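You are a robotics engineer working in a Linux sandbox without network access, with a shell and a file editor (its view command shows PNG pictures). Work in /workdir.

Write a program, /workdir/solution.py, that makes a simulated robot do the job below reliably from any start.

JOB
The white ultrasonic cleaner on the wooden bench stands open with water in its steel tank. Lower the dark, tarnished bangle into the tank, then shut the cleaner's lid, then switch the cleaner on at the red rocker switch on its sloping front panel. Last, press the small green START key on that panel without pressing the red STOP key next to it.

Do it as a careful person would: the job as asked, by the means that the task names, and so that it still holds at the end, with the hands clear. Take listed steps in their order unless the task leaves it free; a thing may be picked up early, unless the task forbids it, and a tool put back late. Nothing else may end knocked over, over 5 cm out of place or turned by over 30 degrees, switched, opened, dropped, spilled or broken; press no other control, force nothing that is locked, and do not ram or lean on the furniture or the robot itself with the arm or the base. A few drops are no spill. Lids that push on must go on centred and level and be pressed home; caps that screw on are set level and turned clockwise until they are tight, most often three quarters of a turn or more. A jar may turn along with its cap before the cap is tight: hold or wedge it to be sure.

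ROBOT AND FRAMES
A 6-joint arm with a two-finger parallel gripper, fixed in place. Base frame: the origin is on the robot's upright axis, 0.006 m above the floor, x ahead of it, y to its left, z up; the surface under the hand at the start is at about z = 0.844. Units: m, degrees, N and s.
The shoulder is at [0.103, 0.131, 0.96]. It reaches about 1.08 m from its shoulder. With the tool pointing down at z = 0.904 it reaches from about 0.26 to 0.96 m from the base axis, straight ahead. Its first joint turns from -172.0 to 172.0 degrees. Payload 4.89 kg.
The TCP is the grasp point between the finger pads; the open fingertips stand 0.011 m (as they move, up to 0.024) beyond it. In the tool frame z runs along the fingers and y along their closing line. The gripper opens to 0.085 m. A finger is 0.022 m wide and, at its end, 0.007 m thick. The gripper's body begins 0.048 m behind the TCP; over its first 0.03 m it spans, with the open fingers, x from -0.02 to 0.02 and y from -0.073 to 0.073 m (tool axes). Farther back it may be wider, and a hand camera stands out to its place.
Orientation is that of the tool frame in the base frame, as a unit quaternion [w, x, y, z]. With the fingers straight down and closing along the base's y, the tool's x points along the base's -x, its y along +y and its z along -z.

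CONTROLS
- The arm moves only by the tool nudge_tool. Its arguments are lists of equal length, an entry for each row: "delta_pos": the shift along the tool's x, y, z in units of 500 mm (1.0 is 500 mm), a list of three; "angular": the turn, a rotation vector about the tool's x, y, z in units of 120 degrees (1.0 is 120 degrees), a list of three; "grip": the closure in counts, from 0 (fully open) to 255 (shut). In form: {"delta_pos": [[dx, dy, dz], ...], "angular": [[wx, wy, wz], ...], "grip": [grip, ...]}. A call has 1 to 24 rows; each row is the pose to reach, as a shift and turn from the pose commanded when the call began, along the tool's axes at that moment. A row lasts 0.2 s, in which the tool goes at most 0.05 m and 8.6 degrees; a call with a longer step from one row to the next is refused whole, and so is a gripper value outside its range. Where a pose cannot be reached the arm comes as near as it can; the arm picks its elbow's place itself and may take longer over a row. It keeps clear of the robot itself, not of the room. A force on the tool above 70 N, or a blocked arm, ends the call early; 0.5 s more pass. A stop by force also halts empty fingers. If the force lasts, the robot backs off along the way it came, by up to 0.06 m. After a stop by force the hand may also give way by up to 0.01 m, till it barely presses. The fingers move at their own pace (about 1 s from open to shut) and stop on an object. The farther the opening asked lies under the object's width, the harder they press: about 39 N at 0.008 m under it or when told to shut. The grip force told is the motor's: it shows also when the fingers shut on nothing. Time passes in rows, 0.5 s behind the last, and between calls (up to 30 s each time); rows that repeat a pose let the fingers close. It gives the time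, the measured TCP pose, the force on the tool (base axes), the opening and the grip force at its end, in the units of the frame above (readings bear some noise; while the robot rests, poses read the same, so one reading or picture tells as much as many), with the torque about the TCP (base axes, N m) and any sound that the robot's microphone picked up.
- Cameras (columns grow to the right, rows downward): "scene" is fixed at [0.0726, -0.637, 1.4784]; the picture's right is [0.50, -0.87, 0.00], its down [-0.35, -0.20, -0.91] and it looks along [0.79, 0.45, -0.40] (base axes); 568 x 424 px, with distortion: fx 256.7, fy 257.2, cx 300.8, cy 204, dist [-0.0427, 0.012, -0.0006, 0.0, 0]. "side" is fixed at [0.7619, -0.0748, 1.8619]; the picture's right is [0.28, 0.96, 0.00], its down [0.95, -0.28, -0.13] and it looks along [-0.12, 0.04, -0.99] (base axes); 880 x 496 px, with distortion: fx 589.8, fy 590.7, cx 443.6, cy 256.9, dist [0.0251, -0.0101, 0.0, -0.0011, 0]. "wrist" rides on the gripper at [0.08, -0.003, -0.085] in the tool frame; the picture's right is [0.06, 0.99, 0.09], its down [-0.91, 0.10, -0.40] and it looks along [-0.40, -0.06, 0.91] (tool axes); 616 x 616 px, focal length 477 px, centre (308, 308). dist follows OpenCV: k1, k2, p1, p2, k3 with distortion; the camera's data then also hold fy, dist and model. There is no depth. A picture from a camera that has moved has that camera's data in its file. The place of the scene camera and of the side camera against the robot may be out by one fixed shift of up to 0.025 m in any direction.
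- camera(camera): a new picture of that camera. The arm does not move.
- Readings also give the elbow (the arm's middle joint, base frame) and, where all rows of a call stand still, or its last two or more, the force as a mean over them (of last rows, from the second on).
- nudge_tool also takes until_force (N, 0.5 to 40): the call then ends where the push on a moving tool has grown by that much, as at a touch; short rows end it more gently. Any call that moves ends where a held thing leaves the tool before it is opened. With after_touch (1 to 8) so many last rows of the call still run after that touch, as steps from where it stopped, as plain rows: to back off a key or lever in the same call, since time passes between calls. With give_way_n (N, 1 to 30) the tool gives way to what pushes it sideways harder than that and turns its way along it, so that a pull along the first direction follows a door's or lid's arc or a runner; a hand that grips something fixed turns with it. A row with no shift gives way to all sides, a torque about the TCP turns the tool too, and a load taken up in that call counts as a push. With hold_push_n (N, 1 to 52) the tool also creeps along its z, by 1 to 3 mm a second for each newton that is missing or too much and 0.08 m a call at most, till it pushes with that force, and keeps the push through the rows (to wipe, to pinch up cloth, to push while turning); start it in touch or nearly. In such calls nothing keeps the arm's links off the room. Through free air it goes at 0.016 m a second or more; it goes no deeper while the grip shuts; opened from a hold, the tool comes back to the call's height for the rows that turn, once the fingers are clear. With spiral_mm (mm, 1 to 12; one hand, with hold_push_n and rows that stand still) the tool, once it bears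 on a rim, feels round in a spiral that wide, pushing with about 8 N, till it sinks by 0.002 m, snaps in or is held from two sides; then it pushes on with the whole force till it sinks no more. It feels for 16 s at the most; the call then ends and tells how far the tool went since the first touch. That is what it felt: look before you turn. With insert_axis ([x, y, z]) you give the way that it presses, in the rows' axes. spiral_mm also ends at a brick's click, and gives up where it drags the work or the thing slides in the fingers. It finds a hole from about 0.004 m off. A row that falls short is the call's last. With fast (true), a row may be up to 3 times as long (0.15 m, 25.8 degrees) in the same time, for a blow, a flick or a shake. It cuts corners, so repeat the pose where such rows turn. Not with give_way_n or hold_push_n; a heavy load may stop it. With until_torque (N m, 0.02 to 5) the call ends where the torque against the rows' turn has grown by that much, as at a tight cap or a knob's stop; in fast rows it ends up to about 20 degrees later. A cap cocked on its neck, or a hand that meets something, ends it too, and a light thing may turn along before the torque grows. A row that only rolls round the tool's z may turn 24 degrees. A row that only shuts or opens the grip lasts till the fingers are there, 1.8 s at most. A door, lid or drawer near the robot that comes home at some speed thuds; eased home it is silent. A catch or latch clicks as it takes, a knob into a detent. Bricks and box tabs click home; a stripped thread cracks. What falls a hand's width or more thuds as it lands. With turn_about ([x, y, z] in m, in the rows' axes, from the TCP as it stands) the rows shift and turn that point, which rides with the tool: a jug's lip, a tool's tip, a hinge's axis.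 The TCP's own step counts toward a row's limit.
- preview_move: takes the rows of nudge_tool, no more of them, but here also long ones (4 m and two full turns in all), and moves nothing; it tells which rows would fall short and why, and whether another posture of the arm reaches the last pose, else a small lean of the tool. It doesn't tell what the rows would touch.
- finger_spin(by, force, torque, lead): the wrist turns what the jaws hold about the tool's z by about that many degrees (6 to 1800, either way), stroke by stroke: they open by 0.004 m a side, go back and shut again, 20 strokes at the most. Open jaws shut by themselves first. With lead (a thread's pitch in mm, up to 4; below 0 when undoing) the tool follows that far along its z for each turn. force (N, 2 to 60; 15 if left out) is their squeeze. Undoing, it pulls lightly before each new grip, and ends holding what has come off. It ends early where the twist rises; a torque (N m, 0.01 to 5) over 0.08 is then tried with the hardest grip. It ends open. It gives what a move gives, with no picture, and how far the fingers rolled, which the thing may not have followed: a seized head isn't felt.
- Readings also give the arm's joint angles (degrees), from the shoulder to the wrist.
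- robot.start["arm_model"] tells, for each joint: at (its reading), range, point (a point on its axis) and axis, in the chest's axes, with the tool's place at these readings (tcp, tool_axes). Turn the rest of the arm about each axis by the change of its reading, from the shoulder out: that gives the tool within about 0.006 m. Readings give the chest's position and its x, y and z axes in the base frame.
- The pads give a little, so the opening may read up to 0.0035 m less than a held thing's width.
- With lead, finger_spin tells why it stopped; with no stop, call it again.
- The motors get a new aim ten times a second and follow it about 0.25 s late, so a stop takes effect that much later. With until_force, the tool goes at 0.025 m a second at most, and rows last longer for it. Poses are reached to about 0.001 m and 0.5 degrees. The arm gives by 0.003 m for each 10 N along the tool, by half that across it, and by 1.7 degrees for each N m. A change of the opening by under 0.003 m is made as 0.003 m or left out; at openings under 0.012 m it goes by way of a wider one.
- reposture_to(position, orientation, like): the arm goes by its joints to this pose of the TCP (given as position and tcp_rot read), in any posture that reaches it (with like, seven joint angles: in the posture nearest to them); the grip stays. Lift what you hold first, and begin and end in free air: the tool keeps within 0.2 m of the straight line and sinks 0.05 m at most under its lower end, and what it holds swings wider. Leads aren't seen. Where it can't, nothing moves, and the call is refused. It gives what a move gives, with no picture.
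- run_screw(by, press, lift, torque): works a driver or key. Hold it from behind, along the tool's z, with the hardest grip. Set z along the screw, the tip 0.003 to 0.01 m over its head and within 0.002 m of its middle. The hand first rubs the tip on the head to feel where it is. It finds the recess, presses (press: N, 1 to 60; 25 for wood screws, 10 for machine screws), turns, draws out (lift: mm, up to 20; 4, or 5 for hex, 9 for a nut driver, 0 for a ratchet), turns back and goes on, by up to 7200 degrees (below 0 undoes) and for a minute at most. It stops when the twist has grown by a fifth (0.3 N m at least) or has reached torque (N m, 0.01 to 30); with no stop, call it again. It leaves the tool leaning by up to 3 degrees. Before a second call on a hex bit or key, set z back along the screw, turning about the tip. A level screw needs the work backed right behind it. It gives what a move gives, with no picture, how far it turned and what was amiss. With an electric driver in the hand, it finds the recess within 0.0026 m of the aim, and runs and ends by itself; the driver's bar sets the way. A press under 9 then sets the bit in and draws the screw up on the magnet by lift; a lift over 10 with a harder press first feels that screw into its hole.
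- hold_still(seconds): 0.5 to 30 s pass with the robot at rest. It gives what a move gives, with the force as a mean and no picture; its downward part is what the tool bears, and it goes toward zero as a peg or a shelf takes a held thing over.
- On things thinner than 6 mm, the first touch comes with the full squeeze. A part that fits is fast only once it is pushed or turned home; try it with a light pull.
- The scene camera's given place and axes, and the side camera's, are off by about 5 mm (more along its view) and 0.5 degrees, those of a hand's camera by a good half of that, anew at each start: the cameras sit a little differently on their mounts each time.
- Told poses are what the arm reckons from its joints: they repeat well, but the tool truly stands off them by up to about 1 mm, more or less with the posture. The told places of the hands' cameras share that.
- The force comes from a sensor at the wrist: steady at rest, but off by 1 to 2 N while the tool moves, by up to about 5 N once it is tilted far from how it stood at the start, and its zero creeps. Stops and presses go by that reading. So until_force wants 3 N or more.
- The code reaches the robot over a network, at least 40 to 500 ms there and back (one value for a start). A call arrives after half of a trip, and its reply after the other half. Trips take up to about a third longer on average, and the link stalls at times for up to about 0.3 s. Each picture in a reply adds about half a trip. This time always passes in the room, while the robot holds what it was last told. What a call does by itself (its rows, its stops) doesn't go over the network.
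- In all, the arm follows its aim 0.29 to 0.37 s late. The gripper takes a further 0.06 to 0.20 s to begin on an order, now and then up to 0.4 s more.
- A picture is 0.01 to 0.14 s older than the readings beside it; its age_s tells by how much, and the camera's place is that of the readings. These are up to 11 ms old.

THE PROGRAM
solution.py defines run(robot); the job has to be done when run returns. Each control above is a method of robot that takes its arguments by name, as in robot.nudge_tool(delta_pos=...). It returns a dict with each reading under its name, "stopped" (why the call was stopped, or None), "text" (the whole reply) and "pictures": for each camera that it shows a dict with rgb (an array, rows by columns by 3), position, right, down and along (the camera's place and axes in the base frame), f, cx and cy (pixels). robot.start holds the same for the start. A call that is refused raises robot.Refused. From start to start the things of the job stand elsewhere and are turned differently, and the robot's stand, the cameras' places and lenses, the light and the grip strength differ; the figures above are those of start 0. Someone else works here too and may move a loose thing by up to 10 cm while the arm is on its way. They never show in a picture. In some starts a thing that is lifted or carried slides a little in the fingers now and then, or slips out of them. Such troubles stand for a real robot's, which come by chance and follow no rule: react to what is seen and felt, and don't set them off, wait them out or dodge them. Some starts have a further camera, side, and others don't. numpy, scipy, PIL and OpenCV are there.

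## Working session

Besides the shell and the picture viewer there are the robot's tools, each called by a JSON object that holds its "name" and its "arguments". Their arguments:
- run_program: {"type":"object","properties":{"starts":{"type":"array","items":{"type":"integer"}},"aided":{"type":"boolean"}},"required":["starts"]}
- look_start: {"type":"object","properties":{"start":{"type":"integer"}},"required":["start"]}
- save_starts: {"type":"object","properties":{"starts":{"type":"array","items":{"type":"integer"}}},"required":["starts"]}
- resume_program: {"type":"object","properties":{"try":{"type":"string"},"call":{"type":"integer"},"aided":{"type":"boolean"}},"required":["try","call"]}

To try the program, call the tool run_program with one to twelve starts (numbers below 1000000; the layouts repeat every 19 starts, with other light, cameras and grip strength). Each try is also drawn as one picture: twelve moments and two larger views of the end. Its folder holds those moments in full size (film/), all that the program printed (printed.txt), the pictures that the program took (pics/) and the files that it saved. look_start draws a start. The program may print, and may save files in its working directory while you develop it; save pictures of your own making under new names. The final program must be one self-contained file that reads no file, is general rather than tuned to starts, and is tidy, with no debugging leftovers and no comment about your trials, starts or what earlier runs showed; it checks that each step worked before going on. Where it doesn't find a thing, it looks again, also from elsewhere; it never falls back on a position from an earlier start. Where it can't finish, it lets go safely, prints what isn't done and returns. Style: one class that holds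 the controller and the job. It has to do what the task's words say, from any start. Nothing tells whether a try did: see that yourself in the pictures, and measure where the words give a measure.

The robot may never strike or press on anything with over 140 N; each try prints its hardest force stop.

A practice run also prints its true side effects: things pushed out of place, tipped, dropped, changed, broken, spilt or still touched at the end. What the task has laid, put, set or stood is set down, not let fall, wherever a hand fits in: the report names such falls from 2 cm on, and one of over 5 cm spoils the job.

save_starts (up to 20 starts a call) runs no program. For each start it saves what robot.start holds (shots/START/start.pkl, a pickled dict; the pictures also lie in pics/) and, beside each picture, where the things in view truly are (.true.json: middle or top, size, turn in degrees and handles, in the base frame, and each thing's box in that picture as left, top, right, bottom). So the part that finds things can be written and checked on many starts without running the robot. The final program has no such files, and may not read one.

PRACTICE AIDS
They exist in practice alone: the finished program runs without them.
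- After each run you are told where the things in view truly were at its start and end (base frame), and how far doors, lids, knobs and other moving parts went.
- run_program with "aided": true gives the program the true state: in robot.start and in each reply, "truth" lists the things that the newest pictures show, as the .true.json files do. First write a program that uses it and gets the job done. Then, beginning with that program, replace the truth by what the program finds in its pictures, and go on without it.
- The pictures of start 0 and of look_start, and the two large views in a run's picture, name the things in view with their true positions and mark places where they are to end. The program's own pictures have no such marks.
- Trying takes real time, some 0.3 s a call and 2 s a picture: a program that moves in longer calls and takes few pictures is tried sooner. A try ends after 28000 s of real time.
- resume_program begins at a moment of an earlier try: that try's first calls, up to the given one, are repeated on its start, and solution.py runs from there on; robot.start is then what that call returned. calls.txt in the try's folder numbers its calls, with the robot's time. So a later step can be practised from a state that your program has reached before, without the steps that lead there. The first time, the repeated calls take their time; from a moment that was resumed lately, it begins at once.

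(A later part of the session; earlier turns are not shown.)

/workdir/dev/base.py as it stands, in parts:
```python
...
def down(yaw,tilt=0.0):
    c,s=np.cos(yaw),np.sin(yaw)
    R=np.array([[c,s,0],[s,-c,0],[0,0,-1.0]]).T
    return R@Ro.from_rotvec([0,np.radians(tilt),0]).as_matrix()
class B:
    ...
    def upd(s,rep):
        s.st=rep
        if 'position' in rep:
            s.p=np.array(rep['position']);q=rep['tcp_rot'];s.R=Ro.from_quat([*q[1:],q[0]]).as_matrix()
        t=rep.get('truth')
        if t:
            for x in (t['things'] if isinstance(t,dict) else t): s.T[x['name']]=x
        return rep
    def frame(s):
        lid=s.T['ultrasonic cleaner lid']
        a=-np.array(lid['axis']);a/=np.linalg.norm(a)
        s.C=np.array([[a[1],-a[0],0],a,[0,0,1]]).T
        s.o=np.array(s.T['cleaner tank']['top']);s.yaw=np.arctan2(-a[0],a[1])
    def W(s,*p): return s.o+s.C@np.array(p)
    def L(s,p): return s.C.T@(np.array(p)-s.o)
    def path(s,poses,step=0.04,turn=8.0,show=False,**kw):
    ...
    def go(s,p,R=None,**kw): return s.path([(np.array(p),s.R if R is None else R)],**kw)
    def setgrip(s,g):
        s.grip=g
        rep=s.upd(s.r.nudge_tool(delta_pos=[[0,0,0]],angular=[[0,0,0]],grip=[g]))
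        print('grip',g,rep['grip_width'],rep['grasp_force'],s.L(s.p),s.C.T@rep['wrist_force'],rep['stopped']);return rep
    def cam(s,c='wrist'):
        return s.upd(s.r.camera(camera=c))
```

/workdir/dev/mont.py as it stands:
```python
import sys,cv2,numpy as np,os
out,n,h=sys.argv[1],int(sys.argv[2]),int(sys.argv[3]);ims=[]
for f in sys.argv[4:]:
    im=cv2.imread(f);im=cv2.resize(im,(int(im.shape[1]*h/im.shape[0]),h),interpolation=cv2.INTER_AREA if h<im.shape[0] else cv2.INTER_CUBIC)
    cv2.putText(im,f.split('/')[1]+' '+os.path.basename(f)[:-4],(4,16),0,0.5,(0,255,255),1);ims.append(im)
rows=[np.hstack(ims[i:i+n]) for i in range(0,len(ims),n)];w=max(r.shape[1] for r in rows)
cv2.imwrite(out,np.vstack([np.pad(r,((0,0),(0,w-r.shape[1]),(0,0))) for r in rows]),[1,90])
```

View /workdir/viz/a.jpg

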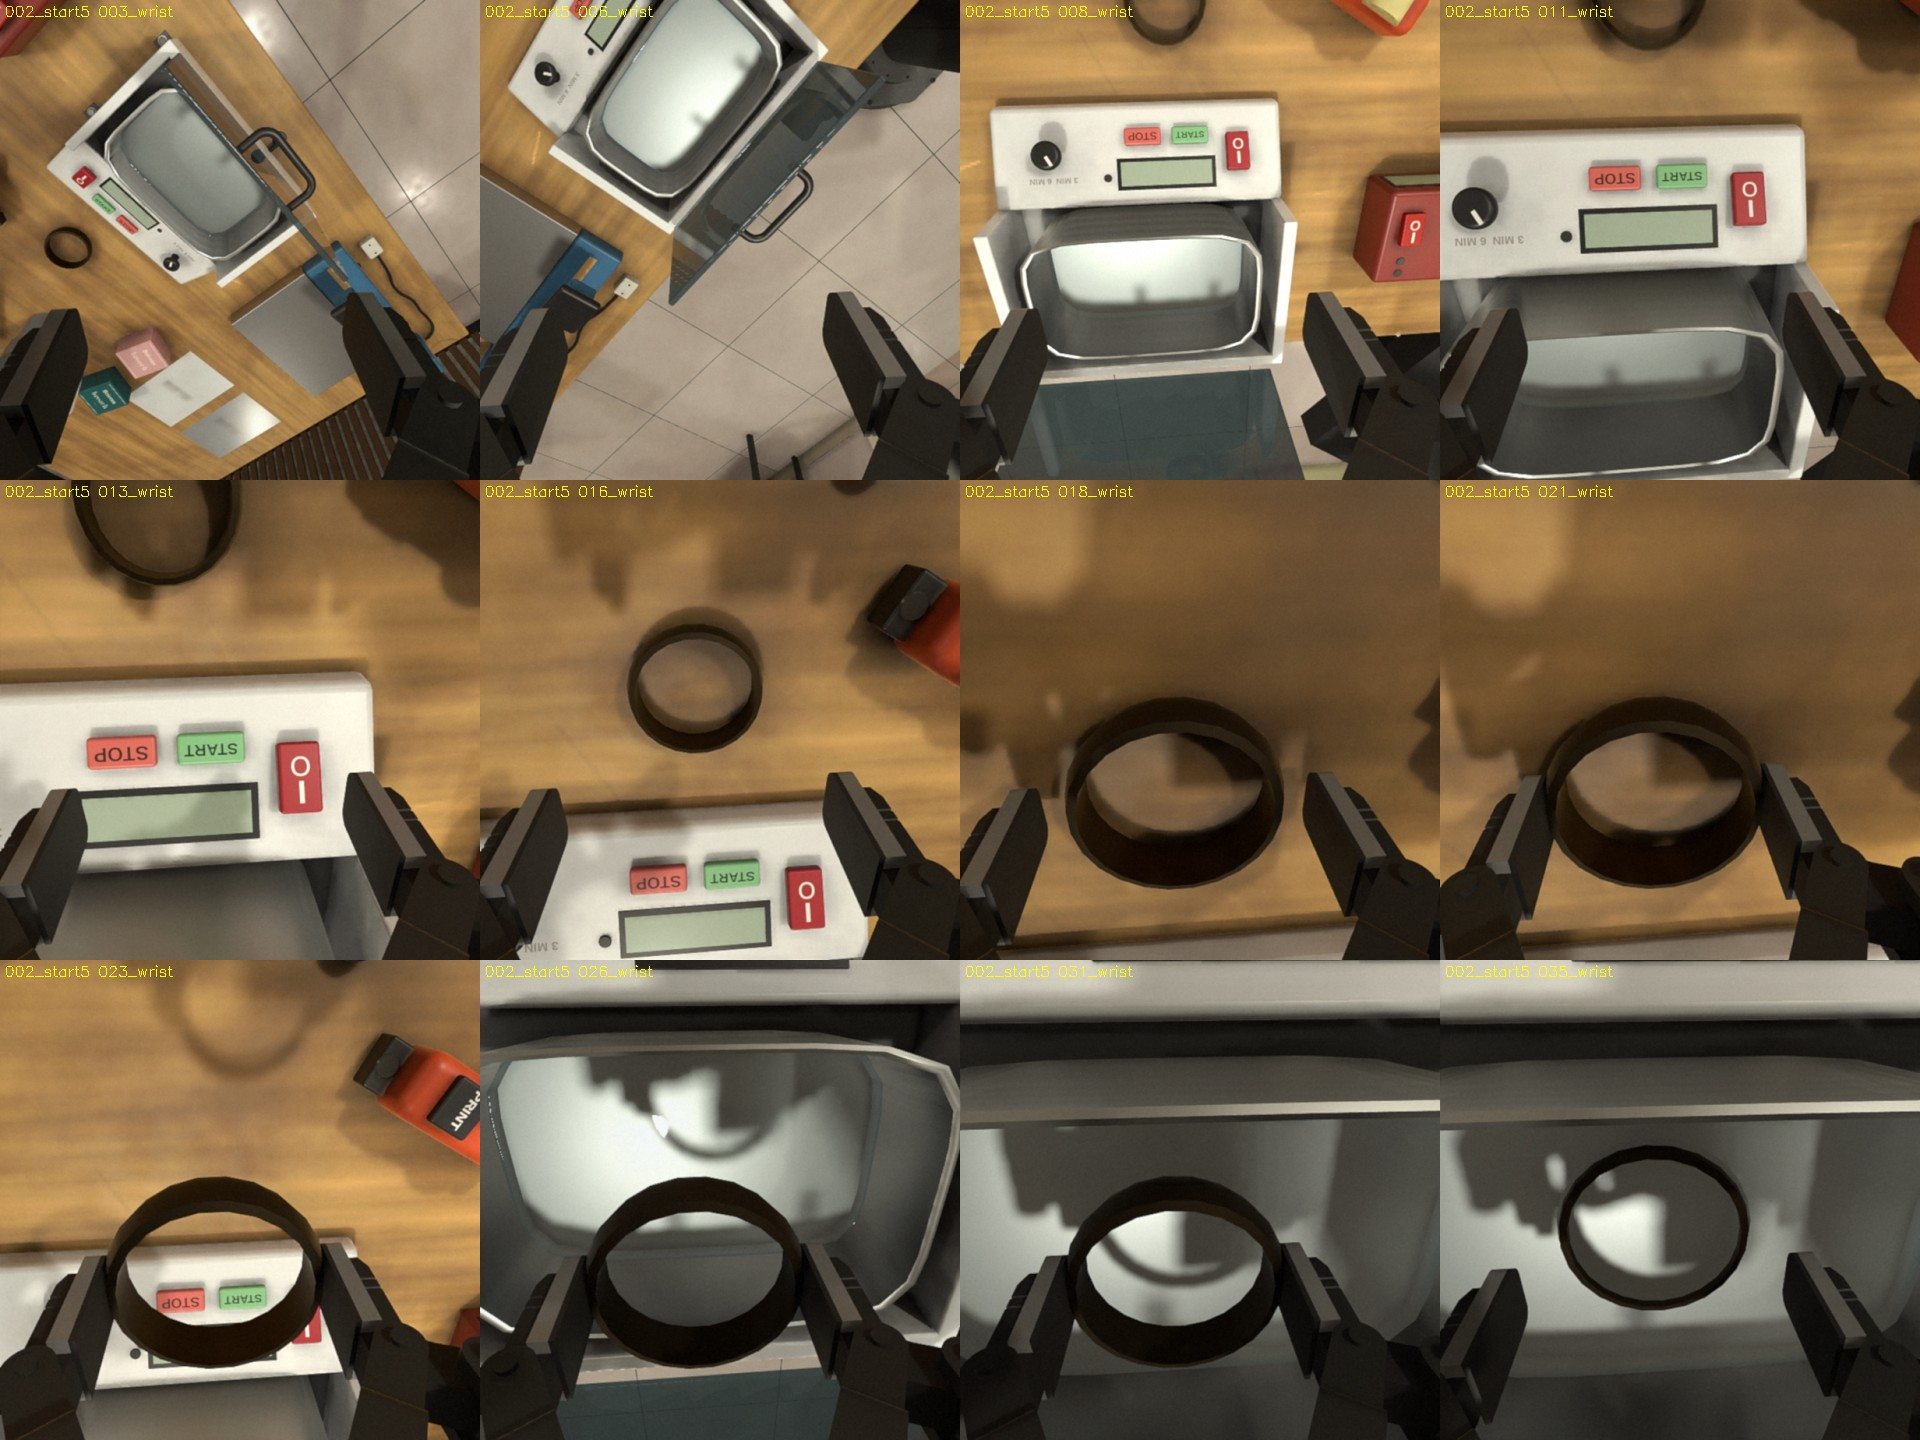

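View /workdir/viz/b.jpg

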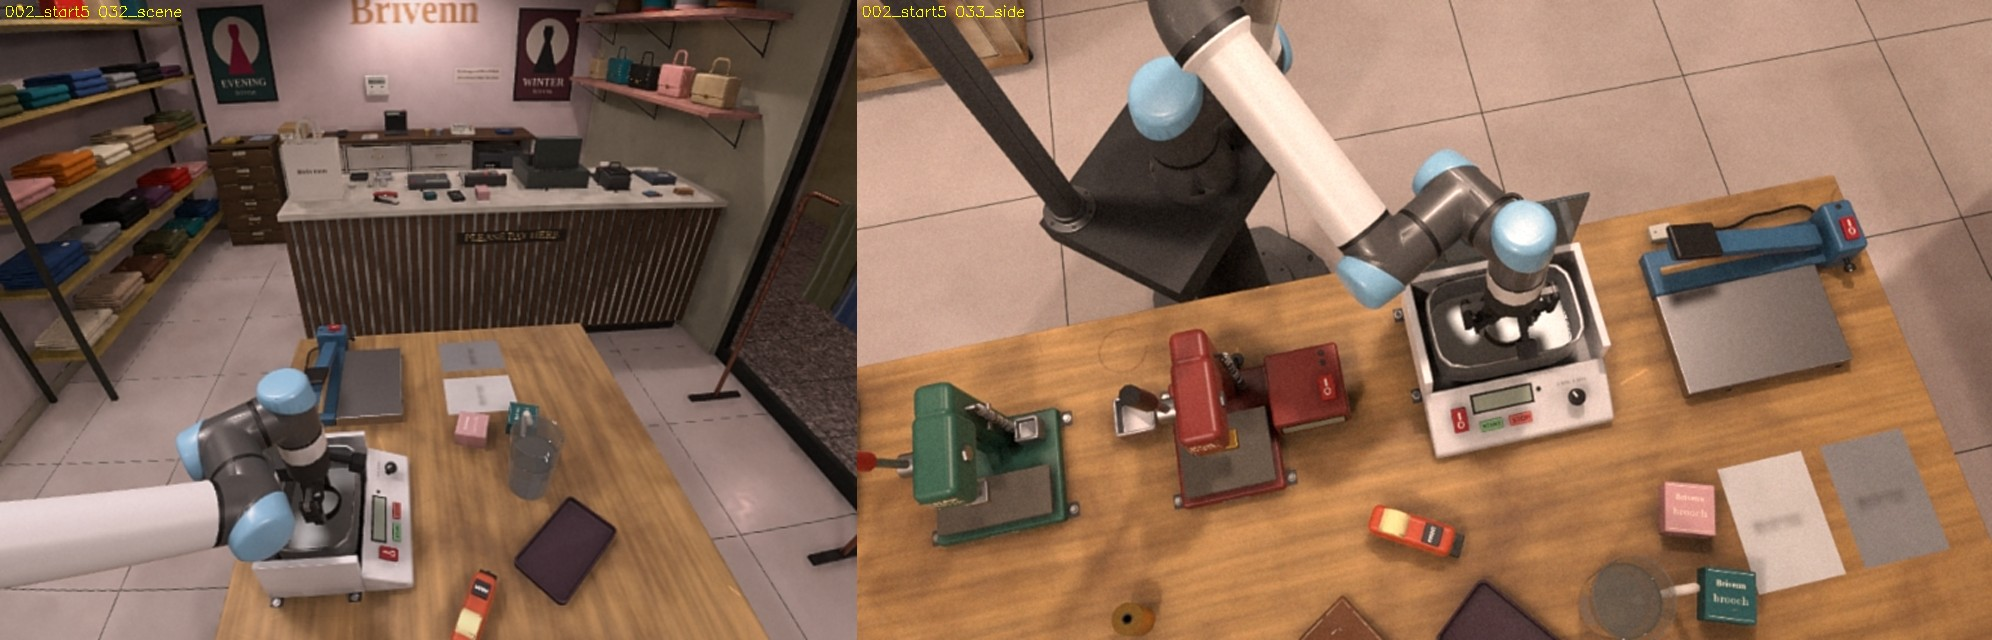

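```bash
cd /workdir; cat >> dev/base.py <<'E'
    def extra(s):
        std=('clock','position','tcp_rot','wrist_force','grip_width','grasp_force','joint angles','elbow','joints allow','chest')
        print('    ',[l for l in s.st['text'].split('\n') if not l.startswith(std)])
E
cat dev/base.py - > solution.py <<'E'
def run(robot):
    b=B(robot);b.frame()
    b.go([b.p[0],b.p[1],1.32])
    b.go([0.58,-0.05,1.32])
    R=down(b.yaw)
    b.go(b.W(0.14,-0.03,0.28),R)
    bg=np.array(b.T['bangle']['centre'])
    b.go(bg+[0,0,0.1],R)
    b.go(bg+[0,0,0.012],R,until_force=6)
    b.setgrip(255)
    b.go(bg+[0,0,0.15],R)
    Rt=down(b.yaw,-17)
    print(b.C.T@Rt[:,2])
    b.go(b.W(0.0,0,0.125),Rt);b.cam()
    b.go(b.W(0.0,0,0.05),Rt,until_force=8);b.extra()
    for z in np.arange(0.034,0.014,-0.002):
        r=b.go(b.W(0.0,0,z),Rt,until_force=15);b.extra()
        if r['wrist_force'][2]>20: break
    b.cam();b.cam('scene');b.cam('side');print(b.T['bangle'])
    b.setgrip(0)
    b.go(b.W(0.02,0,0.125),Rt);b.cam();print(b.T['bangle'])
    b.go(b.W(0.03,0,0.30),R)
    b.setgrip(255)
    R2=down(b.yaw-np.pi/2)
    b.go(b.W(-0.15,0.06,0.30),R2);b.cam()
    b.go(b.W(-0.15,0.06,0.245),R2)
    b.go(b.W(-0.1,0.06,0.245),R2)
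    for a in range(90,-6,-5):
        t=np.radians(a);r=0.145;n=0.006
        rep=b.go(b.W(-0.0837+r*np.cos(t)-n*np.sin(t)-0.007,0.06,0.0798+r*np.sin(t)+n*np.cos(t)+0.024),R2,until_force=15);b.extra()
        b.cam('side');print(a,b.T['ultrasonic cleaner lid']['now'])
        if rep['stopped']: break
    b.cam()
    b.go(b.p+[0,0,0.08])
    b.go(b.W(0.16,-0.05,0.16),R);b.cam()
    b.go(b.W(0.127,-0.092,0.06),R);b.cam()
    for z in np.arange(0.05,0.03,-0.0015):
        r=b.go(b.W(0.127,-0.092,z),R,until_force=15);b.extra();b.cam('side');print(b.T['ultrasonic cleaner power switch']['now'])
        if r['wrist_force'][2]>20: break
    b.go(b.W(0.14,-0.092,0.08),R)
    b.go(b.W(0.16,-0.05,0.16),R);b.cam()
    b.go(b.W(0.147,-0.048,0.045),R);b.cam()
    for z in np.arange(0.034,0.016,-0.0015):
        r=b.go(b.W(0.147,-0.048,z),R,until_force=15);b.extra();b.cam('side');print(b.T['ultrasonic cleaner start key']['now'])
        if r['wrist_force'][2]>20: break
    b.go(b.W(0.16,-0.05,0.16),R);b.extra();b.cam()
    b.upd(robot.hold_still(seconds=2));b.extra();b.cam()
E
cat > dev/short.sh <<'E'
sed -E 's/err \[[^]]*\] [0-9.]+ //; s/\[-?[0-9.]+, [-0-9., ]+\] None \[\]//' $1
E
```

```text
(no output)
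```

{"name": "run_program", "arguments": {"starts": [5], "aided": true}}

```text
start 5: the program ran to its end; ended at 148 s after 130 calls; force stops 0; side effects: dull gold bangle was dropped, not set down; bangle was let fall 11 cm into its place; picture: runs/003_start5/film.png
truly, at the start (base frame, m): bangle middle [0.797, -0.279, 0.856], turned 77.0 degrees; cleaner tank top [0.664, -0.067, 0.881], turned 39.0 degrees; ultrasonic cleaner lid middle [0.611, -0.002, 1.042], turned to 89.2 degrees (shut 0.0, open 100.0); ultrasonic cleaner power switch middle [0.671, -0.221, 0.891], turned to -7.0 degrees (shut -7.0, open 7.0); ultrasonic cleaner start key middle [0.714, -0.204, 0.882], slid to -0.0 (shut 0.0, open 0.003); ultrasonic cleaner stop key middle [0.748, -0.176, 0.882], slid to -0.0 (shut 0.0, open 0.003); foil press lever middle [0.352, -0.428, 1.129], turned to -0.0 degrees (shut 0.0, open 70.0); foil press power switch middle [0.481, -0.27, 0.911], turned to -7.0 degrees (shut -7.0, open 7.0); foil press ram middle [0.392, -0.414, 0.974], slid to -0.0 (shut 0.0, open 0.042); foil press bed middle [0.392, -0.414, 0.882], slid to -0.0 (shut 0.0, open 0.007)
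truly, at the end (base frame, m): bangle middle [0.79, -0.281, 0.856], turned 72.0 degrees; ultrasonic cleaner lid middle [0.662, -0.065, 0.962], turned to -0.0 degrees (shut 0.0, open 100.0); ultrasonic cleaner power switch middle [0.67, -0.22, 0.891], turned to 7.0 degrees (shut -7.0, open 7.0); ultrasonic cleaner start key middle [0.714, -0.204, 0.882], slid to -0.0 (shut 0.0, open 0.003); ultrasonic cleaner stop key middle [0.748, -0.176, 0.882], slid to -0.0 (shut 0.0, open 0.003); ultrasonic cleaner timer dial middle [0.806, -0.115, 0.9], turned to 0.0 degrees (shut 0.0, open 60.0); pricing gun print key middle [0.708, -0.384, 0.894], slid to -0.0 (shut 0.0, open 0.003); pricing gun middle [0.685, -0.388, 0.869], turned 100.0 degrees; foil press power switch middle [0.481, -0.27, 0.911], turned to -7.0 degrees (shut -7.0, open 7.0); water jug middle [0.987, -0.339, 0.922], turned 37.0 degrees; brooch box middle [1.014, -0.187, 0.867], turned 22.0 degrees; jewellery tray middle [0.875, -0.473, 0.855], turned -12.0 degrees; foil press ram middle [0.392, -0.414, 0.974], slid to -0.0 (shut 0.0, open 0.042); wallet middle [0.671, -0.566, 0.853], turned -18.0 degrees; foil press bed middle [0.392, -0.414, 0.882], slid to -0.0 (shut 0.0, open 0.007); brooch box middle [1.105, -0.272, 0.867], turned 20.0 degrees
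truly, parts that move: ultrasonic cleaner lid turns from 0 (shut) to 100 (open) degrees: 89.2 at the start, -0 to 89.2 on the way, -0 at the end; ultrasonic cleaner power switch turns from -7 (shut) to 7 (open) degrees: -7 at the start, -7 to 7 on the way, 7 at the end; ultrasonic cleaner start key slides from 0 (shut) to 3 (open) mm: -0 at the start, -0 to 3 on the way, -0 at the end; ultrasonic cleaner stop key slides from 0 (shut) to 3 (open) mm: -0 at the start, -0 to -0 on the way, -0 at the end; foil press lever turns from 0 (shut) to 70 (open) degrees: -0 at the start, -0 to -0 on the way, -0 at the end; foil press power switch turns from -7 (shut) to 7 (open) degrees: -7 at the start, -7 to -7 on the way, -7 at the end; foil press ram slides from 0 (shut) to 42 (open) mm: -0 at the start, -0 to -0 on the way, -0 at the end; foil press bed slides from 0 (shut) to 7 (open) mm: -0 at the start, -0 to -0 on the way, -0 at the end
344] err [-0.0002 -0.0008  0.0004] 0.22 F [-0.0774  0.0633  0.    ] w 0.0 [-29.0, 31.7, 0.0, 83.0, 114.8, 90.0, -158.5] None []
     ['torque: [0.0, -0.01, 0.0]']
-0.0
t=127.0 loc [ 0.1474 -0.0473  0.032 ] err [ 0.0008  0.0002 -0.0005] 0.24 F [-0.3799 -0.4644  0.    ] w 0.0 [-28.9, 31.9, 0.0, 83.0, 115.1, 90.0, -157.9] None []
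     ['torque: [-0.01, -0.1, -0.01]']
-0.0
t=128.7 loc [ 0.1463 -0.0485  0.0317] err [-0.0008  0.0002  0.0007] 0.24 F [-0.2674 -0.1689  0.5   ] w 0.0 [-28.9, 31.8, 0.0, 83.4, 115.3, 90.0, -157.9] None []
     ['torque: [-0.01, -0.05, -0.01]']
-0.0
t=130.3 loc [ 0.1475 -0.0483  0.0293] err [ 0.0001 -0.0005 -0.0002] 0.53 F [-0.4081 -0.1829 -0.3   ] w 0.0 [-28.8, 32.2, 0.0, 83.1, 115.1, 90.4, -158.3] None []
     ['torque: [-0.04, -0.07, 0.0]']
-0.0
t=132.0 loc [ 0.1466 -0.0475  0.0284] err [0.0002 0.0007 0.0004] 0.18 F [-0.7247 -0.5699  1.3   ] w 0.0 [-28.8, 32.1, 0.0, 83.4, 115.6, 90.0, -158.4] None []
     ['torque: [-0.05, -0.07, -0.01]']
0.0004
t=133.6 loc [ 0.1469 -0.0483  0.027 ] err [-0.0003 -0.0001  0.0005] 0.59 F [-0.5699  0.7247  2.    ] w 0.0 [-29.0, 32.3, 0.0, 83.2, 115.1, 89.7, -158.5] None []
     ['torque: [-0.05, -0.06, -0.03]']
0.0017
t=135.2 loc [ 0.1472 -0.0482  0.0252] err [-0.     -0.0002  0.0002] 0.41 F [-0.4784  0.5207  4.    ] w 0.0 [-28.9, 32.2, 0.0, 83.8, 116.3, 90.0, -157.9] None []
     ['torque: [-0.03, 0.03, -0.01]', 'heard: click']
0.003
t=136.8 loc [ 0.1474 -0.048   0.025 ] err [ 0.0003 -0.0003  0.0015] 0.35 F [ 1.2172 -0.0915  6.8   ] w 0.0 [-28.8, 32.5, 0.0, 83.2, 115.5, 90.2, -158.3] None []
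     ['torque: [-0.03, -0.02, 0.01]']
0.003
t=138.4 loc [ 0.1472 -0.0482  0.0249] err [-0.     -0.0003  0.0029] 0.44 F [ 1.4142 -0.6403 10.4   ] w 0.0 [-29.0, 32.2, 0.0, 83.8, 116.3, 89.8, -158.4] None []
     ['torque: [0.09, 0.06, -0.03]']
0.003
t=140.1 loc [ 0.1479 -0.0481  0.0246] err [ 0.0005 -0.0007  0.0041] 0.50 F [-0.2463 -3.9331 19.8   ] w 0.0 [-28.9, 32.6, 0.0, 83.1, 115.3, 90.1, -157.8] None []
     ['torque: [0.12, 0.13, 0.02]']
0.003
t=141.7 loc [ 0.1476 -0.048   0.0246] err [ 0.0004 -0.0004  0.0056] 0.42 F [ 0.1337 -2.0475 30.9   ] w 0.0 [-28.8, 32.4, 0.0, 83.7, 116.4, 90.2, -158.2] None []
     ['torque: [0.2, 0.18, -0.05]']
0.003
t=144.0 loc [ 0.1586 -0.0493  0.1451] err [-0.0003  0.0015 -0.0149] 0.29 F [-0.0352 -0.3588  0.2   ] w 0.0 [-29.3, 28.6, 0.0, 70.9, 99.3, 90.1, -158.7] None []
     ['torque: [0.02, -0.03, -0.03]']
     ['mean force: [-0.34, -0.08, -0.4]', 'torque: [-0.02, -0.08, -0.03]']
```

```bash
cd /workdir; sh dev/short.sh runs/003_start5/printed.txt | grep -v "^     \['torque: [^']*'\]$" | cut -c1-170 | head -118 | awk 'NR<11 || NR>19'; python3 dev/mont.py viz/a.jpg 5 400 $(ls runs/003_start5/pics/*wrist.png | tail -n +2 | head -11 | sed 9d)
```

```text
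t=1.2 loc [-0.0548 -0.2481  0.439 ] F [-0.1266 -0.1548 -0.7   ] w 0.0851 
t=3.2 loc [-0.0664 -0.054   0.4393] F [-0.0844 -0.5769 -0.3   ] w 0.0851 
t=7.5 loc [ 0.1402 -0.0297  0.2793] F [ 0.1689 -0.2674 -0.1   ] w 0.0851 
t=9.7 loc [ 0.2486 -0.0305  0.0751] F [-0.3448 -0.1055 -0.2   ] w 0.0851 
t=14.1 loc [ 0.2484 -0.031  -0.0128] F [-0.1759 -0.3729  0.3   ] w 0.0851 
grip 255 0.0693 31.7 [ 0.2484 -0.031  -0.0126] [-0.2533 -0.3096  0.1   ] None
t=18.3 loc [ 0.2478 -0.0311  0.1256] F [-0.0281  0.2814  0.1   ] w 0.0537 [-30.5, 41.9, 0.0, 52.3, 94.5, 90.0, -160.1] stopped in row 4: the held thing left the tool; the
[-0.2924  0.     -0.9563]
t=20.6 loc [-0.0007  0.0003  0.1249] F [2.2234 0.5066 0.6   ] w 0.0 
t=25.1 loc [ 0.0001 -0.0001  0.0503] F [2.2374 0.3659 0.3   ] w 0.0 
t=36.8 loc [ 0.0001 -0.0001  0.0256] F [2.4274 0.5981 1.1   ] w 0.0 [-22.4, 27.7, 0.0, 88.4, 101.1, 82.0, -152.8] stopped in row 1: the force on the tool changed by as mu
     ['torque: [0.18, 0.21, 0.02]', "stopped in row 1: the force on the tool changed by as much as was asked; the commanded pose now lies on the row's line, as far along 
t=38.2 loc [ 0.0001 -0.0002  0.0256] F [2.7229 0.4855 0.7   ] w 0.0 [-22.4, 27.7, 0.0, 88.5, 101.1, 82.0, -152.8] stopped in row 1: the force on the tool changed by as mu
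     ['torque: [0.21, 0.22, 0.01]', "stopped in row 1: the force on the tool changed by as much as was asked; the commanded pose now lies on the row's line, as far along 
t=39.6 loc [-0.0001  0.0001  0.0256] F [2.7229 0.4855 1.1   ] w 0.0 [-22.4, 27.7, 0.0, 88.4, 101.1, 82.0, -152.8] stopped in row 1: the force on the tool changed by as mu
     ['torque: [0.19, 0.25, 0.03]', "stopped in row 1: the force on the tool changed by as much as was asked; the commanded pose now lies on the row's line, as far along 
{'name': 'bangle', 'centre': [0.79, -0.281, 0.856], 'size': [0.07, 0.07, 0.018], 'yaw': 72.0, 'tilt': 0, 'foot_top_z': [0.847, 0.865]}
grip 0 0.0851 0.1 [-0.0004  0.0003  0.0251] [2.0334 0.2744 0.    ] None
t=44.8 loc [ 0.0197 -0.0001  0.125 ] F [ 2.3289  0.1618 -0.7   ] w 0.0851 
{'name': 'bangle', 'centre': [0.79, -0.281, 0.856], 'size': [0.07, 0.07, 0.018], 'yaw': 72.0, 'tilt': 0, 'foot_top_z': [0.847, 0.865]}
t=47.2 loc [0.0306 0.0003 0.3   ] F [-0.4081 -0.1829 -0.5   ] w 0.0851 
grip 255 0.0 23.3 [0.0305 0.0003 0.3002] [-0.204  -0.0915 -0.3   ] None
t=53.0 loc [-0.1499  0.0595  0.2995] F [ 0.387  -0.3166 -0.1   ] w 0.0 
t=54.9 loc [-0.1505  0.06    0.2453] F [-0.0774  0.0633  0.    ] w 0.0 
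t=56.2 loc [-0.0992  0.0606  0.245 ] F [-0.4222 -0.0422 -0.1   ] w 0.0 
t=57.3 loc [-0.0973  0.0595  0.2491] F [ 0.1337 -0.6262 -0.7   ] w 0.0 
90 89.2
t=59.3 loc [-0.0837  0.0605  0.2485] F [-0.4362  0.0985 -0.2   ] w 0.0 
85 84.4
t=61.2 loc [-0.0721  0.0597  0.2475] F [-0.3377  0.5347  0.2   ] w 0.0 
80 80.1
t=63.2 loc [-0.0578  0.0597  0.2456] F [-0.7036 -0.0704 -0.1   ] w 0.0 
75 74.9
t=65.1 loc [-0.0472  0.0607  0.2417] F [-0.971  -0.2392  0.    ] w 0.0 
70 70.7
t=67.0 loc [-0.0347  0.0601  0.238 ] F [-0.5629 -0.0563  0.6   ] w 0.0 
65 65.8
t=68.9 loc [-0.0232  0.0599  0.2318] F [-0.4573 -0.4011  0.    ] w 0.0 
60 61.0
t=70.9 loc [-0.0134  0.0591  0.2266] F [-0.3448 -0.1055  0.4   ] w 0.0 
55 56.7
t=72.9 loc [-0.0009  0.0605  0.2186] F [-0.4855 -0.1196  0.2   ] w 0.0 
50 51.3
t=74.7 loc [0.0067 0.0597 0.2112] F [-0.4714 -0.2603 -0.3   ] w 0.0 
45 47.2
t=76.6 loc [0.0169 0.06   0.2011] F [-0.7036 -0.0704  0.3   ] w 0.0 
40 41.7
t=78.5 loc [0.0246 0.0607 0.1917] F [-0.4855 -0.1196  0.3   ] w 0.0 
35 36.8
t=80.5 loc [0.0316 0.0599 0.1814] F [-0.4362  0.0985  0.1   ] w 0.0 
30 31.9
t=82.4 loc [0.0384 0.0592 0.1709] F [-0.6403  0.007   0.3   ] w 0.0 
25 26.9
t=84.3 loc [0.0432 0.0607 0.1584] F [-0.1266 -0.1548 -0.2   ] w 0.0 
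20 21.5
t=86.2 loc [0.048  0.0603 0.1471] F [-0.781 -0.007 -0.2  ] w 0.0 
15 16.6
t=88.1 loc [0.0513 0.0601 0.1356] F [-0.19   -0.2322  0.5   ] w 0.0 
10 11.8
t=90.0 loc [0.0532 0.06   0.122 ] F [-0.4503  0.2392 -0.2   ] w 0.0 
5 6.2
t=91.9 loc [0.0543 0.0599 0.1099] F [ 0.1689 -0.2674  0.6   ] w 0.0 
0 1.3
t=94.0 loc [0.054  0.06   0.1066] F [0.4081 0.1829 1.    ] w 0.0 [-17.2, 27.7, 0.0, 78.2, 105.9, 90.0, -56.3] stopped in row 1: the force on the tool changed by as much a
     ['torque: [0.03, 0.0, 0.0]', 'heard: thud', "stopped in row 1: the force on the tool changed by as much as was asked; the commanded pose now lies on the row's line, 
-5 -0.0
t=96.5 loc [0.0541 0.0599 0.1858] F [-0.19   -0.2322 -0.1   ] w 0.0 
t=99.8 loc [ 0.1606 -0.0502  0.1595] F [-0.0774  0.0633 -0.3   ] w 0.0 
t=101.9 loc [ 0.1268 -0.0924  0.0602] F [0.1407 0.0141 0.    ] w 0.0 
t=103.7 loc [ 0.1277 -0.0913  0.0504] F [-0.3799 -0.4644  0.1   ] w 0.0 
-7.0
t=105.2 loc [ 0.127  -0.0921  0.0479] F [-0.1478 -0.6543  0.5   ] w 0.0 
-7.0
t=106.9 loc [ 0.127  -0.0923  0.0469] F [ 0.2322 -0.19    0.1   ] w 0.0 
-7.0
t=108.5 loc [ 0.1268 -0.092   0.0461] F [-0.3307 -0.2463  0.2   ] w 0.0 
-7.0
t=110.1 loc [ 0.1268 -0.0921  0.044 ] F [-0.0985 -0.4362 -0.2   ] w 0.0 
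-7.0
t=111.8 loc [ 0.127  -0.0922  0.0429] F [ 0.4362 -0.0985  2.3   ] w 0.0 
-6.6
t=113.3 loc [ 0.1273 -0.0922  0.0427] F [ 0.3096 -1.6746  5.1   ] w 0.0 
-6.4
t=115.0 loc [ 0.1272 -0.0918  0.0403] F [ 0.7388 -0.9921  8.5   ] w 0.0 
     ['torque: [0.03, 0.03, 0.01]', 'heard: click']
7.0
t=116.6 loc [ 0.1271 -0.0917  0.0403] F [-0.8865 -1.0835 12.    ] w 0.0 
7.0
t=118.2 loc [ 0.1272 -0.0917  0.0402] F [-1.4424  0.9217 20.1   ] w 0.0 
7.0
t=120.0 loc [ 0.1393 -0.0925  0.0706] F [-0.4714 -0.2603 -0.9   ] w 0.0 
t=121.7 loc [ 0.1597 -0.0495  0.16  ] F [ 0.   0.  -0.5] w 0.0 
t=123.7 loc [ 0.147  -0.0477  0.0448] F [-0.0774  0.0633  0.1   ] w 0.0 
t=125.5 loc [ 0.1475 -0.0487  0.0344] F [-0.0774  0.0633  0.    ] w 0.0 
-0.0
t=127.0 loc [ 0.1474 -0.0473  0.032 ] F [-0.3799 -0.4644  0.    ] w 0.0 
-0.0
t=128.7 loc [ 0.1463 -0.0485  0.0317] F [-0.2674 -0.1689  0.5   ] w 0.0 
-0.0
t=130.3 loc [ 0.1475 -0.0483  0.0293] F [-0.4081 -0.1829 -0.3   ] w 0.0 
-0.0
t=132.0 loc [ 0.1466 -0.0475  0.0284] F [-0.7247 -0.5699  1.3   ] w 0.0 
0.0004
t=133.6 loc [ 0.1469 -0.0483  0.027 ] F [-0.5699  0.7247  2.    ] w 0.0 
0.0017
t=135.2 loc [ 0.1472 -0.0482  0.0252] F [-0.4784  0.5207  4.    ] w 0.0 
     ['torque: [-0.03, 0.03, -0.01]', 'heard: click']
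0.003
t=136.8 loc [ 0.1474 -0.048   0.025 ] F [ 1.2172 -0.0915  6.8   ] w 0.0 
```

View /workdir/viz/a.jpg

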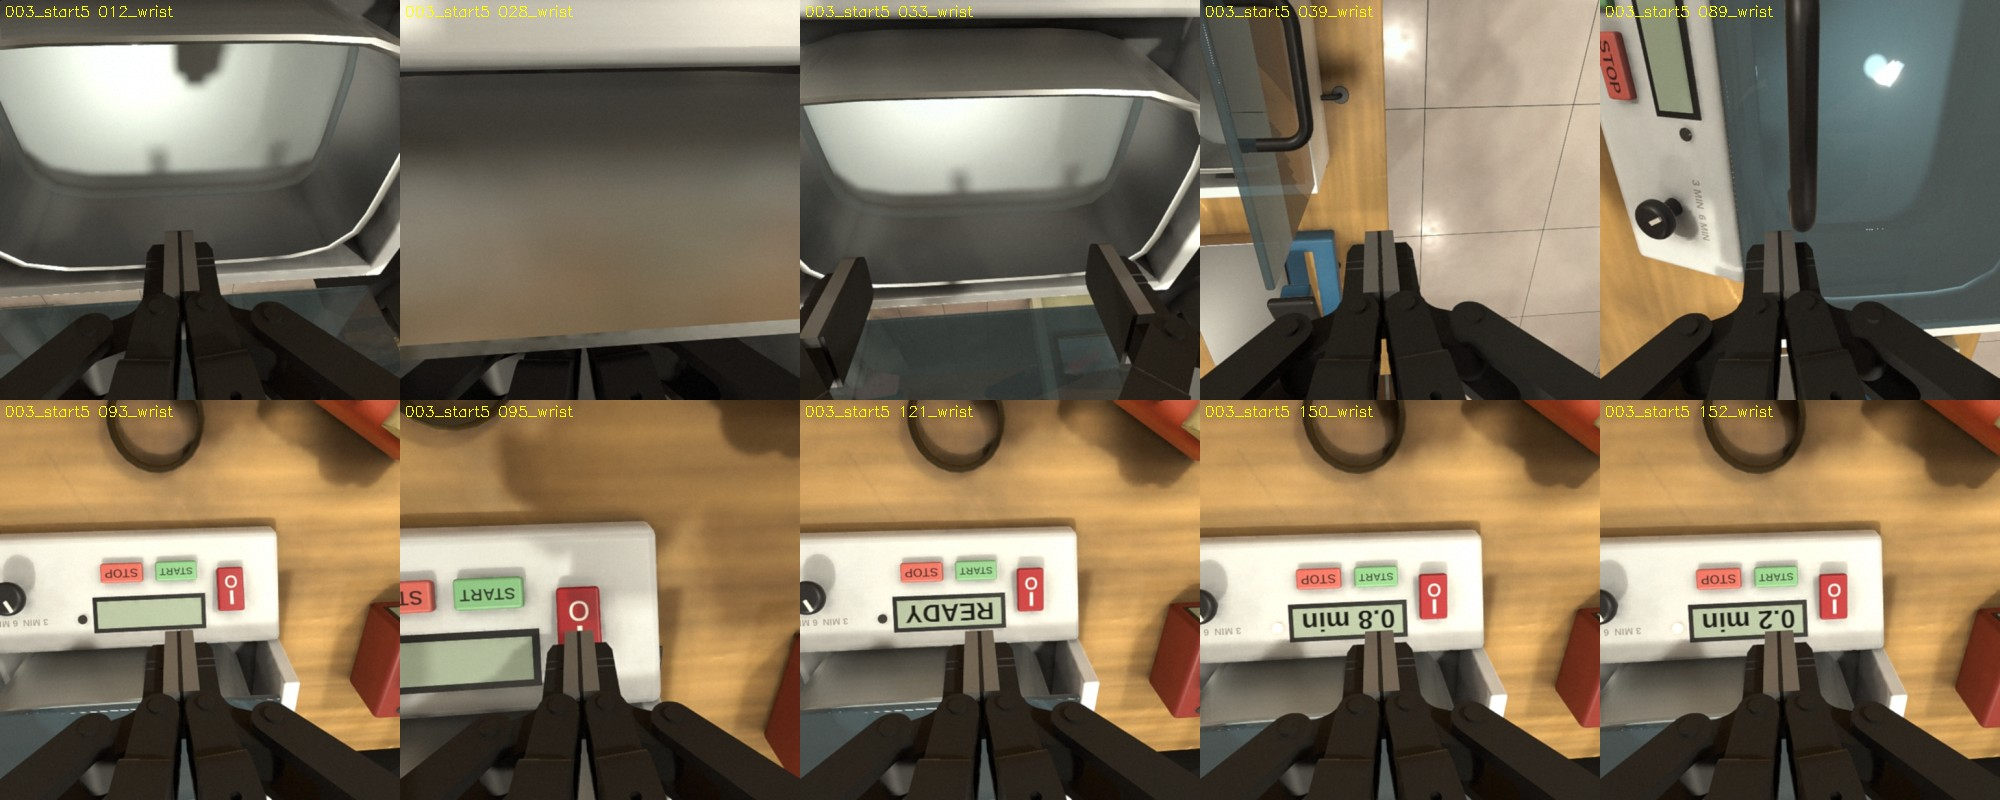

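```bash
cd /workdir; grep -h -o "stopped in row[^]]*" runs/003_start5/printed.txt | sort | uniq | cut -c1-300
cat dev/base.py - > solution.py <<'E'
import sys
def run(robot):
    so=sys.stdout;sys.stdout=open('log.txt','w')
    D=[]
    try: job(robot,D,so)
    finally:
        pickle.dump(D,open('data.pkl','wb'));sys.stdout.close();sys.stdout=so
def job(robot,D,so):
    b=B(robot);b.frame()
    def snap(tag):
        r=b.cam();D.append(dict(tag=tag,pic=r['pictures']['wrist'],p=b.p,R=b.R,T=dict(b.T),w=b.grip))
    b0=np.array(b.T['bangle']['centre']) if 'bangle' in b.T else None
    b.go([b.p[0],b.p[1],1.32])
    b.go([0.55,-0.05,1.32]);snap('survey')
    if b0 is None: b0=np.array(b.T['bangle']['centre'])
    R=down(b.yaw)
    b.go(b.W(0.17,-0.04,0.30),down(b.yaw-np.radians(135)));snap('a')
    b.go(b.W(0.16,-0.04,0.16),down(b.yaw-np.radians(90)));snap('b')
    b.go(b.W(0.13,-0.04,0.10),R);snap('c')
    b.go(b.W(0.15,-0.02,0.24),R);snap('d')
    for k in range(3):
        bg=np.array(b.T['bangle']['centre'])
        b.go(bg+[0,0,0.15],R);snap('hi')
        b.cam('scene');bg=np.array(b.T['bangle']['centre'])
        b.go(bg+[0,0,0.07],R);snap('hover')
        b.cam('scene');bg=np.array(b.T['bangle']['centre'])
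        b.go(bg+[0,0,0.05],R)
        b.go(bg+[0,0,-0.005],R,step=0.004,until_force=5)
        b.go(b.p+[0,0,0.007],R)
        b.setgrip(255);snap('grip')
        Rt=down(b.yaw,-17)
        r=b.path([(bg+[0,0,0.15],R),(b.W(0.0,0,0.125),Rt),(b.W(0,0,0.05),Rt)]);b.extra()
        if r['stopped'] or r['grip_width']<0.06:
            print('lost',b.L(b.p),r['stopped'],file=so);b.setgrip(0);b.go(b.p+[0,0,0.08]);b.go(b.W(0.12,-0.02,0.22),R);snap('lost');continue
        r=b.go(b.W(0.0,0,0.012),Rt,step=0.002,until_force=4);b.extra();b.cam('scene');print(b.T['bangle'])
        r=b.go(b.W(0.0,0,0.012),Rt,step=0.002,until_force=10);b.extra();b.cam('scene');print(b.T['bangle'])
        break
    b.setgrip(0)
    b.go(b.W(0.02,0,0.125),Rt);snap('in0');print(b.T['bangle'])
    b.go(b.W(0.0,0,0.15),R);snap('in1')
    b.go(b.W(0.03,0,0.30),R);snap('top')
    b.setgrip(255)
    R2=down(b.yaw-np.pi/2)
    b.go(b.W(-0.15,-0.08,0.30),R2);snap('lid')
    def arc(a):
        t=np.radians(a);r=0.145;n=0.006
        return b.W(-0.0837+r*np.cos(t)-n*np.sin(t)-0.007,-0.08,0.0798+r*np.sin(t)+n*np.cos(t)+0.024)
    b.go(b.W(-0.15,-0.08,0.247),R2)
    b.path([(arc(a),R2) for a in range(103,0,-5)]);b.extra()
    b.go(b.p-[0,0,0.016],R2,step=0.001,until_force=6);b.extra()
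    b.go(b.p+[0,0,0.08]);snap('shut')
    b.go(b.W(0.13,-0.04,0.16),R);snap('off')
    n=np.array([0.423,0,0.906])
    for tag,q in (('on',np.array([0.123,-0.092,0.045])),('run',np.array([0.149,-0.048,0.028]))):
        b.go(b.W(*(q+0.015*n)),R)
        b.go(b.W(*(q-0.015*n)),R,step=0.002,until_force=14);b.extra()
        b.go(b.W(0.13,-0.04,0.16),R);snap(tag)
    print('moved',[(d['tag'],round(float(np.linalg.norm(np.array(d['T']['bangle']['centre'])-b0)),3)) for d in D[:7]],file=so)
E
```

```text
stopped in row 1: the force on the tool changed by as much as was asked; the commanded pose now lies on the row's line, as far along as the tool got [
stopped in row 1: the force on the tool changed by as much as was asked; the commanded pose now lies on the row's line, as far along as the tool got"
stopped in row 4: the held thing left the tool; the commanded pose is now the measured one [
```

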